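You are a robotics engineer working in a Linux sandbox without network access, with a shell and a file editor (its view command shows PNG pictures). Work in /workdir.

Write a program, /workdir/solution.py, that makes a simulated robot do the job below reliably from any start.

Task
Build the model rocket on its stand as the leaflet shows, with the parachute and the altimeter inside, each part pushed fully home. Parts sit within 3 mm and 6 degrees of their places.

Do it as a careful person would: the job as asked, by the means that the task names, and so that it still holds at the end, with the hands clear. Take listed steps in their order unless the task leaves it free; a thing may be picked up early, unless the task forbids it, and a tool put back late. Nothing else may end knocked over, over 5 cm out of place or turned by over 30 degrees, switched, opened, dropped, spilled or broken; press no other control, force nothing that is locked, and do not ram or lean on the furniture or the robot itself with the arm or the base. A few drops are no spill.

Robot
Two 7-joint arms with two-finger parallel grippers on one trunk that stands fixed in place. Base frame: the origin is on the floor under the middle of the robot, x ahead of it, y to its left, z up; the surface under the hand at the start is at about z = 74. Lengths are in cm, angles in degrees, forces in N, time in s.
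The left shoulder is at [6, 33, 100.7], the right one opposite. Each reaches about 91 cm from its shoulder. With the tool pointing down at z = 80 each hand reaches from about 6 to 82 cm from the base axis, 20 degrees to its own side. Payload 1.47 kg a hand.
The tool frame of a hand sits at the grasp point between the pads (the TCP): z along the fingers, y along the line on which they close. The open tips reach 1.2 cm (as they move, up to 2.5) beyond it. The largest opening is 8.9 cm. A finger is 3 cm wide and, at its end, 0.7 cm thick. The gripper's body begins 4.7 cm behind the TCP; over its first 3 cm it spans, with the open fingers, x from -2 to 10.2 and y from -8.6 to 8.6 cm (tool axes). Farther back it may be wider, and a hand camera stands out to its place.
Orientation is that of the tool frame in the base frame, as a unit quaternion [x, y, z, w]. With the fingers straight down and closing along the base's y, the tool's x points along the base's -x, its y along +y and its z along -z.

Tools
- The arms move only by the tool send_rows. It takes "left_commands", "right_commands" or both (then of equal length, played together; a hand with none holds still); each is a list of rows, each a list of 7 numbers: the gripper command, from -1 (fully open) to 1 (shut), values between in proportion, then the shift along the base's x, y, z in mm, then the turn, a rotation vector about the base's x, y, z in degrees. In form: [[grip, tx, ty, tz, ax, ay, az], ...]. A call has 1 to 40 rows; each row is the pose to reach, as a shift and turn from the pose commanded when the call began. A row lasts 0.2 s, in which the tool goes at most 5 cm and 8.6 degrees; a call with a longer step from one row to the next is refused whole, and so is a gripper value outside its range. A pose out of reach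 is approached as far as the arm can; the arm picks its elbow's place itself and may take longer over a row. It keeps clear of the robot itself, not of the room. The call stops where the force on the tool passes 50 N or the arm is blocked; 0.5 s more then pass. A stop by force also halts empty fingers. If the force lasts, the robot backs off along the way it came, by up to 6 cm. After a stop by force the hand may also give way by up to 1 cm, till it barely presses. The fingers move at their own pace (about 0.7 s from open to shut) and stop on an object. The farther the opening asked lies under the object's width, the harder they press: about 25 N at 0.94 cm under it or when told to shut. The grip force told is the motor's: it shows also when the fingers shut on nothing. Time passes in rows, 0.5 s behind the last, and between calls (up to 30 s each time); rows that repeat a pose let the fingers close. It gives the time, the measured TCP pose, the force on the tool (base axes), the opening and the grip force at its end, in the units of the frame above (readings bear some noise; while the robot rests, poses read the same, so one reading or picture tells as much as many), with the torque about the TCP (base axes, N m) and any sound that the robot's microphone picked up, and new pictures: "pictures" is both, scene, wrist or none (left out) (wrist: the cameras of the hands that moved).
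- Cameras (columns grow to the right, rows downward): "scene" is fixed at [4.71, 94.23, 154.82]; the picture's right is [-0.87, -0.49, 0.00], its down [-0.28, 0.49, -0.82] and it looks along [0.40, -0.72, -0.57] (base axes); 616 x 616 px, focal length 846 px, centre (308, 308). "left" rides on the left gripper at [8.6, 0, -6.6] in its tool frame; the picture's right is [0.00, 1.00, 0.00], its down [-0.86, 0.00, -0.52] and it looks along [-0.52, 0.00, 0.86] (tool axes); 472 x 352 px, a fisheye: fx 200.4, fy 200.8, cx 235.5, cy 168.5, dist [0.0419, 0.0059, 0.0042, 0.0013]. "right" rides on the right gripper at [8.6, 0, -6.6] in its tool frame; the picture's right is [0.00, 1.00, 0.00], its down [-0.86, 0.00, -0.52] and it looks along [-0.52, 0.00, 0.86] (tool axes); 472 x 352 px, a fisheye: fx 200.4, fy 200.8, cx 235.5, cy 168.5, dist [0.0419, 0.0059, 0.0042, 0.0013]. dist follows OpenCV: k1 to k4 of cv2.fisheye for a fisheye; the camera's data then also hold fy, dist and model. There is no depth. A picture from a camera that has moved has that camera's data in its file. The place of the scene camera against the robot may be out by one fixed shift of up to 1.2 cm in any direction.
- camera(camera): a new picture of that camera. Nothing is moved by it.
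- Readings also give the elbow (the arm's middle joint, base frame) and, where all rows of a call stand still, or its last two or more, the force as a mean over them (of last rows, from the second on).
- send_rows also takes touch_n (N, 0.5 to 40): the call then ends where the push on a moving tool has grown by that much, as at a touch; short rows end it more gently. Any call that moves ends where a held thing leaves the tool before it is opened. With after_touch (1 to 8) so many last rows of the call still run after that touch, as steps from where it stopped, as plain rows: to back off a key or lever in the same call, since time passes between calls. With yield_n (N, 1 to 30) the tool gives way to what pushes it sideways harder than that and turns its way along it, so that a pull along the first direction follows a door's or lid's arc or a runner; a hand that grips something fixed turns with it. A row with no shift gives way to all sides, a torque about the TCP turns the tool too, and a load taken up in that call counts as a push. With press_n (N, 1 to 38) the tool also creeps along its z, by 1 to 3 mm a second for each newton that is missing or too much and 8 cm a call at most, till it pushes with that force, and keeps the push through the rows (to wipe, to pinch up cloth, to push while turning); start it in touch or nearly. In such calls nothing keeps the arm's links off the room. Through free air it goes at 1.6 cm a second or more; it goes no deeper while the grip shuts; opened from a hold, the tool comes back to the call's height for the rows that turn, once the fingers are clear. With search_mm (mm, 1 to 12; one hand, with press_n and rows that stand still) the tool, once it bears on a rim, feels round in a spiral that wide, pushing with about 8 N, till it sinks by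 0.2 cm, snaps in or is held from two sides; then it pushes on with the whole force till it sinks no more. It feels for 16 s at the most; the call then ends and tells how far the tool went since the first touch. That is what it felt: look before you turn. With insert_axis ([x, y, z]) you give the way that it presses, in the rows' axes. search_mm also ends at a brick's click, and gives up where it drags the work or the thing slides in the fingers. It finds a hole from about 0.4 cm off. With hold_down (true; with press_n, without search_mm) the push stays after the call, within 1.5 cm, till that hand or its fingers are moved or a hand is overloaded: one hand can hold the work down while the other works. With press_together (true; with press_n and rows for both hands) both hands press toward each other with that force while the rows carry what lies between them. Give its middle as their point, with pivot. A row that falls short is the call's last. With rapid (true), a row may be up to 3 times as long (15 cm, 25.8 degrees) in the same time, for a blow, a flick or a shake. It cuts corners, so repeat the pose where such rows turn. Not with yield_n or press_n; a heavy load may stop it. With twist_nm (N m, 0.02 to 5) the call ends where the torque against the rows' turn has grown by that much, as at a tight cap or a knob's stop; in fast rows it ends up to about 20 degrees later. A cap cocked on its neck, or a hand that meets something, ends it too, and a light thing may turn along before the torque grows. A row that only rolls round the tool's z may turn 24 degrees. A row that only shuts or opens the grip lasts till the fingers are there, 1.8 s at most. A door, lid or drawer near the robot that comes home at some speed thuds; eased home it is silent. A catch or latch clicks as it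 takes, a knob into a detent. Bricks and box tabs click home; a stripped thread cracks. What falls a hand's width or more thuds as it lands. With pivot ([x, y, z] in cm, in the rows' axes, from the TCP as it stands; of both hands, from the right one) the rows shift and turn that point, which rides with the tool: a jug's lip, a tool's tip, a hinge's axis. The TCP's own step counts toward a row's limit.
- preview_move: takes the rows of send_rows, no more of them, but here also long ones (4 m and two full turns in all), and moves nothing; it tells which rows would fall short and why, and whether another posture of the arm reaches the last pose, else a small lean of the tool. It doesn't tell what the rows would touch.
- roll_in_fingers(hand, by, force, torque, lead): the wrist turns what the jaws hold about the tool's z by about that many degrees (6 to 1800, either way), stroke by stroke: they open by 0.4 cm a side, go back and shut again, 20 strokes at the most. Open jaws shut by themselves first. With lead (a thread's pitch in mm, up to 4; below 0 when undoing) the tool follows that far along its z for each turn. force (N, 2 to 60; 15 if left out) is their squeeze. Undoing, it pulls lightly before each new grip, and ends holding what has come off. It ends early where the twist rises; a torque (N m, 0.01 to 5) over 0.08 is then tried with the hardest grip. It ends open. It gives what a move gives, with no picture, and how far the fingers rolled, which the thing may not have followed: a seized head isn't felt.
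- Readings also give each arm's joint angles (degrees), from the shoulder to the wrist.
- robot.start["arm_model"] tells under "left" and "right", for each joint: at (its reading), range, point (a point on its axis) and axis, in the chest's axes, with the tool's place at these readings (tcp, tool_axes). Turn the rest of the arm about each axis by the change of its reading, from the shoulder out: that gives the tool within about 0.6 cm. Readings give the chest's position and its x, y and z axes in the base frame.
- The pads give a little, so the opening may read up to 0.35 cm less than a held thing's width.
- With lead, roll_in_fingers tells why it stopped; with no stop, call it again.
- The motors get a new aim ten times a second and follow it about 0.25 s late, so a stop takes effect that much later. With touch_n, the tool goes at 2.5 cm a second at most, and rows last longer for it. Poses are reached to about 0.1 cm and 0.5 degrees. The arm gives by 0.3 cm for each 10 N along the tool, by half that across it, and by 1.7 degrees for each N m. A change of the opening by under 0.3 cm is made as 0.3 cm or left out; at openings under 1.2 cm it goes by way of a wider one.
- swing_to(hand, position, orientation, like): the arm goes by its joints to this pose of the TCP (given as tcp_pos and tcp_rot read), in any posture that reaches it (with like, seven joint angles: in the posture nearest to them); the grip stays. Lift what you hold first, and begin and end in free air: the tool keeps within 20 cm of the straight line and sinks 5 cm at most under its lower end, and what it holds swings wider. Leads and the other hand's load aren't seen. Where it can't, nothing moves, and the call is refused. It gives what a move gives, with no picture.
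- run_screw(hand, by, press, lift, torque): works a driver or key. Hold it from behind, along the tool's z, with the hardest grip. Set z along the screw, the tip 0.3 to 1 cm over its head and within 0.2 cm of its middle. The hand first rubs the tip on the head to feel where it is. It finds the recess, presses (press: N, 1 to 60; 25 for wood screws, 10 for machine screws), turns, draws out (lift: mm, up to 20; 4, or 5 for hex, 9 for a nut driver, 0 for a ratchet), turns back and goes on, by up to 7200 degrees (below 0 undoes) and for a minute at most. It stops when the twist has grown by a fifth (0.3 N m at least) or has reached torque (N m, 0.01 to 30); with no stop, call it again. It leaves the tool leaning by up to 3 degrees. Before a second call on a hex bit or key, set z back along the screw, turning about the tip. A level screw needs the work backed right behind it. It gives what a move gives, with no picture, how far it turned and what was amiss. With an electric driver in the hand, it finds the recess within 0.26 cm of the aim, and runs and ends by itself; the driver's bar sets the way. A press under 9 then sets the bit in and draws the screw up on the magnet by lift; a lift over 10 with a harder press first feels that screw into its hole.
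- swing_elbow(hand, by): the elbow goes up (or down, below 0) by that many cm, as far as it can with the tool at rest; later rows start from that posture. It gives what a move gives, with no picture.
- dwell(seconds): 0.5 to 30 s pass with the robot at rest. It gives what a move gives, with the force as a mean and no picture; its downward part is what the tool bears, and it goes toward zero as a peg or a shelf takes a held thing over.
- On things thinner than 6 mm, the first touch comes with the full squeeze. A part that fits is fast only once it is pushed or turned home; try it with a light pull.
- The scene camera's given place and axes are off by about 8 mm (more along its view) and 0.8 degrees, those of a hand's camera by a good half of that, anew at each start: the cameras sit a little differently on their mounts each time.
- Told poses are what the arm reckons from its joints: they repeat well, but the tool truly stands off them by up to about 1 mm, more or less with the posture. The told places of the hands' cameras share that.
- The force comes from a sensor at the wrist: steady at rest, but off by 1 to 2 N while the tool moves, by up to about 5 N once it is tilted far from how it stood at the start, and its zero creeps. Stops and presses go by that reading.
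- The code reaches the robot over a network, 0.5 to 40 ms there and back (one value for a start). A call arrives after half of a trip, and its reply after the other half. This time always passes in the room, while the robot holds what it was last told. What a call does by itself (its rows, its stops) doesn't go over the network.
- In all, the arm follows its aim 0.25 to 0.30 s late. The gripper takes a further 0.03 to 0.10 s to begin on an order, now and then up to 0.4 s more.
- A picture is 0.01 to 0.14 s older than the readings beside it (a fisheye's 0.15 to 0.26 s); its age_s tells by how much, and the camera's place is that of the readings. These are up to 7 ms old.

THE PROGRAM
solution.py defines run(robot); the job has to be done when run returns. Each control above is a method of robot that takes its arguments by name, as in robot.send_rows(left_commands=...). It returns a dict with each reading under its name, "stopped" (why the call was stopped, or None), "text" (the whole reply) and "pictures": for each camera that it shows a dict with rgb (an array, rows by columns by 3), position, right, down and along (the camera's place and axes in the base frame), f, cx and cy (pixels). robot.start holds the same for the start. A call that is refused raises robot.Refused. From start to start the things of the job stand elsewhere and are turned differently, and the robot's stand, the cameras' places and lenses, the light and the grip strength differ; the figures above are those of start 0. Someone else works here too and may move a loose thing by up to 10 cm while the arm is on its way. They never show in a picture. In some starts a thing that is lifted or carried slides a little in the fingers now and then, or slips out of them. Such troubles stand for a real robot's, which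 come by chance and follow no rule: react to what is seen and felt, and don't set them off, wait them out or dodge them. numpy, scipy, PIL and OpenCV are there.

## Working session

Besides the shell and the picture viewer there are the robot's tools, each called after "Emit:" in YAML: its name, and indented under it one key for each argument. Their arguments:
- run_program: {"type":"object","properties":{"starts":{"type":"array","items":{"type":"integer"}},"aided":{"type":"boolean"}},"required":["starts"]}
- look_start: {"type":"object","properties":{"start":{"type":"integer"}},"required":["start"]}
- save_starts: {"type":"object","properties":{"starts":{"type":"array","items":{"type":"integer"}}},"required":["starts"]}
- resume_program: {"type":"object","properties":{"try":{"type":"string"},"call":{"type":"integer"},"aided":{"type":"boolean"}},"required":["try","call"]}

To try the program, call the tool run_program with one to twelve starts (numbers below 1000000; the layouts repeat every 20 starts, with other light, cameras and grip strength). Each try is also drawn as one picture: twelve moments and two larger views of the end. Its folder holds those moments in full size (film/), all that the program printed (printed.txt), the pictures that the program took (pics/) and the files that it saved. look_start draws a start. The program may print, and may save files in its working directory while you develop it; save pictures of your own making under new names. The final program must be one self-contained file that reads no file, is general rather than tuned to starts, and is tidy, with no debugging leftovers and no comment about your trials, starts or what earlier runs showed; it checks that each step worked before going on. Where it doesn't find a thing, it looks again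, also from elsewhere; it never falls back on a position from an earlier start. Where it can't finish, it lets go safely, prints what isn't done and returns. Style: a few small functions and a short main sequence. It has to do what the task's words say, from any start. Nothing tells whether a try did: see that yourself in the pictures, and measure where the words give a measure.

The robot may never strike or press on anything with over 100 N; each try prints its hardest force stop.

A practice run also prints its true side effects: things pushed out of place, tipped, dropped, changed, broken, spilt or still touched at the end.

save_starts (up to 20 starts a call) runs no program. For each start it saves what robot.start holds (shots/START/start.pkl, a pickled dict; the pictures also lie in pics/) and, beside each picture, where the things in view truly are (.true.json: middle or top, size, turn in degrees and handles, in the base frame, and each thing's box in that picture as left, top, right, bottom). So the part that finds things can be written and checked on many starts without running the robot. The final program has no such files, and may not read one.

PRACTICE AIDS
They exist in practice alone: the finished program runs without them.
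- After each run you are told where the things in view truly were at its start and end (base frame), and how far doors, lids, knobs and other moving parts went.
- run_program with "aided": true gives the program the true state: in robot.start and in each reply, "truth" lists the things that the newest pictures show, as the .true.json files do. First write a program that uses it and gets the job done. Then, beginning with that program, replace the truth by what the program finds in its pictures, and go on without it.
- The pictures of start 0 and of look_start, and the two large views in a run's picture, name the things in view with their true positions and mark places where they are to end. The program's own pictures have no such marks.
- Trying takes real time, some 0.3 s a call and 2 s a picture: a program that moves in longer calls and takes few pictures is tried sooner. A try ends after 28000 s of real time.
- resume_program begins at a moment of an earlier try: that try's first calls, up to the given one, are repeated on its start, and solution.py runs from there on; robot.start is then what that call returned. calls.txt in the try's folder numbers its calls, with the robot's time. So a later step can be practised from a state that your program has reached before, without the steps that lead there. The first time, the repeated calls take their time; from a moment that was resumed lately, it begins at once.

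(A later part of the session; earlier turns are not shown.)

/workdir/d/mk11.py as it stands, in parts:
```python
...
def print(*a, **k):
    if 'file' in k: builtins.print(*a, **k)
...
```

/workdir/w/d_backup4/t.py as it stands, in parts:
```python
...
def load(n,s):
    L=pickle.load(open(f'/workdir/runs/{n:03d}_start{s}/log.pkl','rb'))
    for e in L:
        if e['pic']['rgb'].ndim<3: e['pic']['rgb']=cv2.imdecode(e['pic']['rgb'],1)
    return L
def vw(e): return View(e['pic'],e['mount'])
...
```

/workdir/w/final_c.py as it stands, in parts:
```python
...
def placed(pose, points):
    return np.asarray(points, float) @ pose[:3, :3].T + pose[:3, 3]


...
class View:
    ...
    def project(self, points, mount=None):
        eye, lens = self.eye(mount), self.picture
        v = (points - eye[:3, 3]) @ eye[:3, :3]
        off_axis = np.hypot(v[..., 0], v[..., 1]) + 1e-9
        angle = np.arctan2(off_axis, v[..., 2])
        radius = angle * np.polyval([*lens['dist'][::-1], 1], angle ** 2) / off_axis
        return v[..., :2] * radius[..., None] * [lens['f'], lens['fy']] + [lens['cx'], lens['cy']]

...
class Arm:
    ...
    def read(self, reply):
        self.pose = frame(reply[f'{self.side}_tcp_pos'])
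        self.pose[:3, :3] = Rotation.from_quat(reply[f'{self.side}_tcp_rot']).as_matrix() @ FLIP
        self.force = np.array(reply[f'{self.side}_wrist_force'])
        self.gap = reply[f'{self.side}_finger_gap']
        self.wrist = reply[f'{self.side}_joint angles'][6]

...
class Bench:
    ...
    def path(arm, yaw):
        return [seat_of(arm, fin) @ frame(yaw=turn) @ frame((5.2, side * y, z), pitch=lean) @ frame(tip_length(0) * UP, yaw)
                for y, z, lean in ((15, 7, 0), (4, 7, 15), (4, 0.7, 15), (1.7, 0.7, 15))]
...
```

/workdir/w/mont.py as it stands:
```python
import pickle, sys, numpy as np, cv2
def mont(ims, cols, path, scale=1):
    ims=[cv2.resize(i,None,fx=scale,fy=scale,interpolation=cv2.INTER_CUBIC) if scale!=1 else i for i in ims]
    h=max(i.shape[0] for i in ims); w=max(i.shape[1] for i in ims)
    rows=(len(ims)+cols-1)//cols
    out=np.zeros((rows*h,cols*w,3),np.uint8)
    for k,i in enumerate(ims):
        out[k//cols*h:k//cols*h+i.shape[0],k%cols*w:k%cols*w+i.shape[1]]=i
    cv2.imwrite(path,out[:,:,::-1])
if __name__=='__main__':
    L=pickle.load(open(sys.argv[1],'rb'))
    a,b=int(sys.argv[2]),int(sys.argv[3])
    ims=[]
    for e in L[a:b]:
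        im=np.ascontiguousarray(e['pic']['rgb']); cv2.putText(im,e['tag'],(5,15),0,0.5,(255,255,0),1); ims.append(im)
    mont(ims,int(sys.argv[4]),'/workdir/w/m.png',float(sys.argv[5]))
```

```bash
cd /workdir && grep -v "guess\|stock\|   z \|touch\|TILT\|axis" runs/054_start310/out.txt | cut -c1-180 | head -60
```

```text
   6   1   325 seated fin 2 0.00 [0. 0. 0.] err [-7.28  4.36  0.  ] true [52.6, -11.0, 78.2] tilt 0/1 [-1.0]
  44  11   388 seek fin holder [38.46 -3.46 74.8 ] err [-0.06  0.12 -0.1 ] true [38.4, -3.6, 74.9] tilt 0/0
  44  11   388 fins [0.6  0.18 0.   0.   0.11 0.31]
  58  15   425 seek fin 2 [37.52 -0.85 75.14] err [-0.03  0.1  -0.17] true [37.4, -1.0, 75.3] tilt 111/107
  61  15   438 grasp fin 2 right yaw -176.89 up 1.00 rel 1.00 cost 4.16 room 0.33
  64  16   444    confirm fin 2 0.66 [0.08 0.06 0.  ] err [0.05 0.12 0.  ] true [38.3, 1.1, 77.3] tilt 0/7
  67  16   450    shut 0.41 [ 0.1  0.1 -0.1]
  72  17   458    in hand fin 2 0.36 [0.   0.09 0.  ] gap 0.41 TRUE [-0.02 -0.02  0.03] tilt 0
  98  17   500 entered fin 2 right 2 [-0.02  0.13]
 108  17   516 home 0.09 [-1.2 -0.5  8.4]
 118  19   528 seated fin 2 0.74 [ 0.02 -0.19  0.08] err [-0.11  0.25  0.  ] true [45.4, -6.9, 78.2] tilt 0/1 [1.0]
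 121  19   533 grasp fin 3 right yaw -63.06 up 0.98 rel -0.34 cost 3.93 room 0.08
 125  20   539    confirm fin 3 0.81 [0.02 0.   0.14] err [-0.18 -0.14 -0.24] true [37.4, -0.6, 75.3] tilt 111/107
 127  20   542 TROUBLE the fingers met something at the fin 3
 137  22   553 seated fin 3 0.00 [0. 0. 0.] err [-0.2  -8.27  0.  ] true [45.4, -6.9, 78.2] tilt 0/1 [1.0]
 175  32   616 seek fin holder [37.93 -3.33 74.8 ] err [-0.07  0.13 -0.1 ] true [37.9, -3.5, 74.9] tilt 0/0
 175  32   616 fins [0.   0.12 0.17 0.19 0.16 0.  ]
 191  36   653 seek fin 3 [37.02 -0.57 75.61] err [-0.03  0.11 -0.08] true [36.9, -0.8, 75.3] tilt 107/106
 193  36   667 DRAG fin 3 [36.87 -0.69 75.22] [-0.71  0.71  0.  ] [-1.42 -0.29  2.1 ] 0.87 -135.00 -0.33 0.29
 198  36   684    short right [30.47  3.98 78.68] -134.87 [  6.9   6.9 -17.2   0.    0.    0. ]
 199  36   686 TROUBLE there was no room to take the fin 3
 207  38   695 seated fin 3 0.00 [0. 0. 0.] err [-0.2  -8.27  0.  ] true [45.4, -6.9, 78.2] tilt 0/1 [1.0]
 245  48   760 seek fin holder [37.92 -3.36 74.8 ] err [-0.08  0.1  -0.1 ] true [37.9, -3.5, 74.9] tilt 0/0
 245  48   760 fins [0.11 0.13 0.   0.   0.11 0.  ]
 259  52   795 seek fin 3 [36.98 -0.62 75.62] err [-0.07  0.1  -0.1 ] true [36.9, -0.8, 75.3] tilt 107/106
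 261  52   809 DRAG fin 3 [36.83 -0.7  75.2 ] [-0.87 -0.5   0.  ] [5.39 2.75 2.1 ] 0.87 15.00 -0.12 0.18
 267  52   826 TROUBLE there was no room to take the fin 3
 275  54   835 seated fin 3 0.00 [0. 0. 0.] err [-0.2  -8.27  0.  ] true [45.4, -6.9, 78.2] tilt 0/1 [1.0]
 313  64   898 seek fin holder [34.59 -6.49 74.8 ] err [-0.11  0.05 -0.1 ] true [34.6, -6.6, 74.9] tilt 0/0
 313  64   898 fins [0.   0.07 0.   0.   0.06 0.  ]
 329  68   935 seek fin 3 [33.19 -3.97 75.62] err [-0.03  0.15 -0.11] true [33.1, -4.2, 75.3] tilt 107/106
 331  68   949 DRAG fin 3 [33.07 -4.05 75.19] [-0.5   0.87  0.  ] [0.   0.   2.43] 1.00 -165.00 -0.13 0.02
 336  68   966 TROUBLE there was no room to take the fin 3
 343  70   975 seated fin 3 0.00 [0. 0. 0.] err [-0.2  -8.27  0.  ] true [45.4, -6.9, 78.2] tilt 0/1 [1.0]
 381  80  1038 seek fin holder [31.33 -0.57 74.8 ] err [-0.1   0.04 -0.1 ] true [31.3, -0.7, 74.9] tilt 0/0
 381  80  1038 fins [0.   0.06 0.   0.   0.05 0.  ]
 395  84  1075 seek fin 3 [29.93  1.9  75.6 ] err [0.09 0.21 0.05] true [29.8, 1.7, 75.3] tilt 112/106
 398  84  1090 grasp fin 3 right yaw -43.79 up 0.99 rel -0.34 cost 3.82 room -0.01
 402  85  1098    confirm fin 3 0.68 [-0.16 -0.    0.13] err [-0.16  0.18  0.01] true [29.8, 1.7, 75.3] tilt 112/106
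 405  85  1103    shut 0.00 [1.1 0.4 1.8]
 405  85  1103 TROUBLE the fingers did not get the fin 3
 415  87  1114 seated fin 3 0.06 [-0.31  1.49  1.8 ] err [-0.2  -8.27  0.  ] true [45.4, -6.9, 78.2] tilt 0/1 [1.0]
 453  97  1178 seek fin holder [29.48 -2.57 74.8 ] err [-0.04  0.03 -0.1 ] true [29.4, -2.7, 74.9] tilt 0/0
 453  97  1178 fins [0.02 0.06 0.01 0.   0.04 0.  ]
 467 101  1212 seek fin 3 [28.02 -0.13 75.58] err [-0.12  0.11 -0.07] true [28.0, -0.3, 75.3] tilt 107/106
 469 101  1227 DRAG fin 3 [27.88 -0.19 75.23] [0.5  0.87 0.  ] [-1.34 -4.42  2.1 ] 0.87 -0.00 -0.32 0.01
 475 101  1245 TROUBLE there was no room to take the fin 3
 483 103  1254 seated fin 3 0.00 [0. 0. 0.] err [-0.2  -8.27  0.  ] true [45.4, -6.9, 78.2] tilt 0/1 [1.0]
 521 113  1319 seek fin holder [32.42  2.39 74.8 ] err [ 0.12  0.13 -0.1 ] true [32.3, 2.2, 74.9] tilt 0/0
 521 113  1319 fins [0.01 0.03 0.   0.   0.04 0.03]
 535 117  1356 seek fin 3 [32.44  5.24 75.65] err [ 0.11  0.18 -0.1 ] true [32.3, 5.0, 75.4] tilt 108/108
 538 117  1370 grasp fin 3 right yaw -47.90 up 0.98 rel -0.34 cost 2.05 room 0.45
 542 118  1377    confirm fin 3 0.75 [-0.25  0.    0.09] err [-0.16  0.08 -0.08] true [32.3, 5.0, 75.4] tilt 108/108
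 545 118  1382    shut 5.83 [ 0.3 -0.2 -0.4]
 556 119  1402    confirm fin 3 0.55 [0.28 0.41 0.  ] err [0.3  0.07 0.23] true [42.0, 11.9, 113.7] tilt 0/7
 559 119  1408    shut 0.43 [ 0.  -3.2 -0.4]
 567 120  1425    in hand fin 3 0.24 [ 0.    0.05 -0.  ] gap 0.41 TRUE [-0.46  0.05 -0.22] tilt 1
 583 120  1452 entered fin 3 left 0 [-0.01  0.03]
 594 120  1470 home 0.13 [-1.7  2.6 10.3]
 604 122  1482 seated fin 3 0.68 [0.01 0.11 0.1 ] err [ 0.05 -0.03  0.  ] true [45.4, -15.2, 78.2] tilt 0/1 [1.0]
```

```bash
cd /workdir && cat > d/t36.py <<'E'
exec(open('/workdir/d/t.py').read())
L=load(54,310); ims=[]
for i in (29,30,31,32):
    e=L[i]; v=vw(e); H=L[33]['poses']['fin holder']
    c=v.project(H[:3,3][None])[0]; s=6; half=62
    M=np.array([[s,0,s*(half-c[0])],[0,s,s*(half-c[1])]],float)
    im=cv2.warpAffine(v.rgb,M,(2*half*s,)*2,flags=cv2.INTER_CUBIC)
    for y in (-4.5,0,4.5):
        q=v.project(placed(H,[(-3,y-.65,1.8),(3,y-.65,1.8),(3,y+.65,1.8),(-3,y+.65,1.8)]))
        cv2.polylines(im,[np.round(q@M[:,:2].T+M[:,2]).astype(np.int32)],True,(0,255,0),1)
    q=v.project(placed(H,[(-4,-7,.8),(4,-7,.8),(4,7,.8),(-4,7,.8)]))
    for p in q: cv2.circle(im,tuple(np.round(M@[*p,1]).astype(int)),3,(0,0,255),-1)
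    ims.append(im)
mont(ims,2,'/workdir/w/m.png'); print(H)
E
python3 d/t36.py
```

```text
[[-1.    0.04  0.   37.83]
 [-0.04 -1.    0.   -3.37]
 [ 0.    0.    1.   74.  ]
 [ 0.    0.    0.    1.  ]]
```

View /workdir/w/m.png

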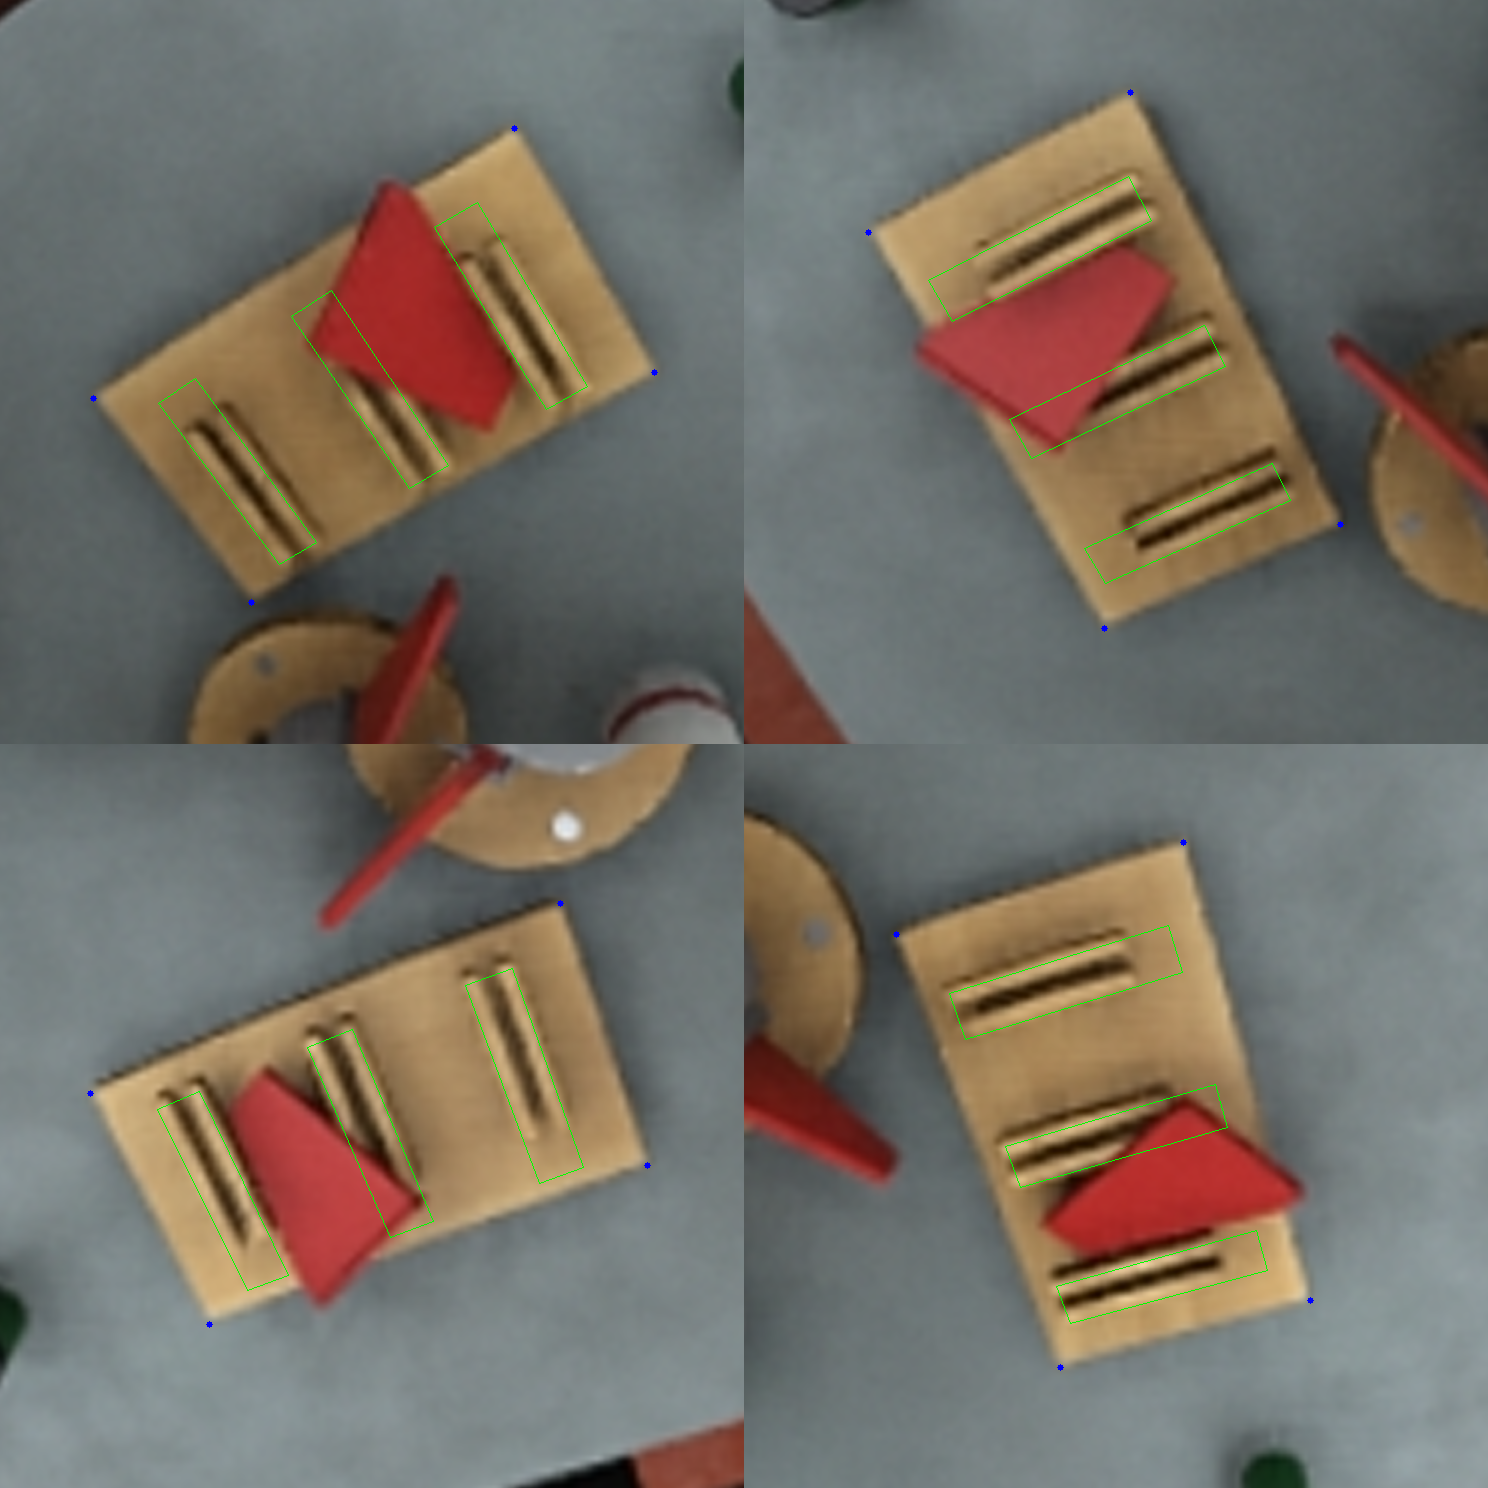

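```bash
cd /workdir && cat > solution.py <<'E'
import numpy as np
def run(robot):
    r = robot.start
    g = 1 - 2 * 7.4 / 8.88
    for i in range(9):
        p = robot.camera(camera='right')
        print(r['right_tcp_pos'], r['right_wrist_force'], r['right_moment'], r['right_finger_gap'], [t['centre'] for t in p['truth'] if 'fin' in t['name'] and t['centre'][0] < 45])
        if abs(r['right_wrist_force'][2]) > 6: break
        d = np.array([-0.177, -0.109, -0.98]) * (8 if i < 2 else 3)
        r = robot.send_rows(right_commands=[[g, *(d * min(k / 3, 1)), 0, 0, 0] for k in range(1, 7)])
E
```

```text
(no output)
```

Emit:
resume_program:
  try: "052_start310"
  call: 249
  aided: true

```text
start 310: the program ran to its end; ended at 437 s after 15 calls; force stops 0; side effects: rkt holder is still touched; rkt fin1 is still touched; picture: runs/055_start310/film.png
truly, at the start (base frame, cm): rocket fin middle [38.5, 0.6, 77.3], turned 2.0 degrees; rocket fin middle [38.6, -3.9, 77.3], turned 2.0 degrees; rocket fin middle [38.8, -8.4, 77.3], turned 2.0 degrees; white body tube middle [53.3, -1.0, 78.5], turned -84.0 degrees; packed parachute middle [53.1, -20.6, 76.4], turned 26.0 degrees; blue coupler middle [46.1, -26.4, 75.7], turned -115.0 degrees; rocket altimeter middle [55.2, -10.3, 75.7], turned 171.0 degrees; clear payload tube middle [39.9, -33.9, 76.8], turned -121.0 degrees; red nose cone middle [30.8, 19.6, 77.8], turned 46.0 degrees; rocket tail middle [48.1, -11.0, 79.0], turned -90.0 degrees; fin holder middle [38.5, -3.9, 74.9], turned -88.0 degrees; folded teal t-shirt middle [43.8, 39.8, 77.1], turned -89.0 degrees; folded teal t-shirt middle [44.1, 40.2, 75.0], turned -91.0 degrees; rocket leaflet middle [79.0, -19.8, 87.3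], turned -78.0 degrees
truly, at the end (base frame, cm): rocket fin middle [37.2, 0.4, 77.3], turned 3.0 degrees; rocket fin middle [36.9, -1.4, 75.3], turned 34.0 degrees; rocket fin middle [52.6, -11.0, 78.2], turned -1.0 degrees; white body tube middle [53.3, -1.0, 78.5], turned -84.0 degrees; packed parachute middle [36.5, -20.8, 76.4], turned 32.0 degrees; blue coupler middle [46.1, -26.4, 75.7], turned -115.0 degrees; rocket altimeter middle [36.0, 10.1, 75.7], turned -143.0 degrees; clear payload tube middle [39.9, -33.9, 76.8], turned -121.0 degrees; red nose cone middle [30.8, 19.6, 77.8], turned 46.0 degrees; fin holder middle [37.3, -4.1, 74.9], turned -87.0 degrees; rocket tail middle [48.0, -11.0, 79.0], turned -91.0 degrees; folded teal t-shirt middle [43.8, 39.8, 77.1], turned -89.0 degrees; folded teal t-shirt middle [44.1, 40.2, 75.0], turned -91.0 degrees; rocket leaflet middle [79.0, -19.8, 87.3], turned -78.0 degrees
[39.12, -2.52, 79.32] [0.2, -0.2, -0.2] [0.03, 0.06, -0.01] 7.37 [[38.3, 1.1, 77.3], [37.4, -1.0, 75.3], [38.4, -3.6, 74.9]]
[39.0, -2.59, 78.58] [0.2, -0.1, -0.3] [0.02, 0.05, 0.0] 7.37 [[38.3, 1.1, 77.3], [37.4, -1.0, 75.3], [38.4, -3.6, 74.9]]
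[38.95, -2.62, 78.0] [0.4, 0.7, 2.9] [0.09, -0.06, -0.01] 7.45 [[37.8, 0.6, 77.3], [36.9, -1.2, 75.3], [38.0, -3.8, 74.9]]
[38.79, -2.76, 77.51] [0.4, -0.1, -0.3] [0.0, 0.08, 0.0] 7.37 [[37.8, 0.6, 77.3], [36.9, -1.2, 75.3], [38.0, -3.8, 74.9]]
[38.82, -2.73, 77.38] [0.8, 0.3, 3.2] [0.14, -0.01, -0.01] 7.4 [[37.8, 0.6, 77.3], [36.9, -1.2, 75.3], [38.0, -3.8, 74.9]]
[38.9, -2.67, 77.23] [2.0, 0.6, 5.0] [0.17, -0.1, -0.04] 7.48 [[37.8, 0.6, 77.3], [36.8, -1.2, 75.3], [37.9, -3.9, 74.9]]
[38.79, -2.69, 76.97] [1.0, 0.3, 5.7] [0.15, -0.03, 0.0] 7.56 [[37.3, 0.4, 77.3], [36.7, -1.3, 75.3], [37.4, -4.1, 74.9]]
[38.84, -2.71, 76.66] [1.4, 0.7, 6.4] [0.16, -0.03, -0.01] 7.59 [[37.2, 0.4, 77.3], [36.9, -1.4, 75.3], [37.3, -4.1, 74.9]]
```

```bash
cd /workdir && cp w/final_c.py solution.py; python3 - <<'E'
import cv2,glob,sys
sys.path.insert(0,'w')
from mont import mont
fs=sorted(glob.glob('runs/055_start310/pics/*right.png'))[-6:]
mont([cv2.resize(cv2.imread(f)[110:300,136:346,::-1].copy(),None,fx=2.8,fy=2.8,interpolation=cv2.INTER_CUBIC) for f in fs],3,'w/m.png')
E
```

```text
(no output)
```

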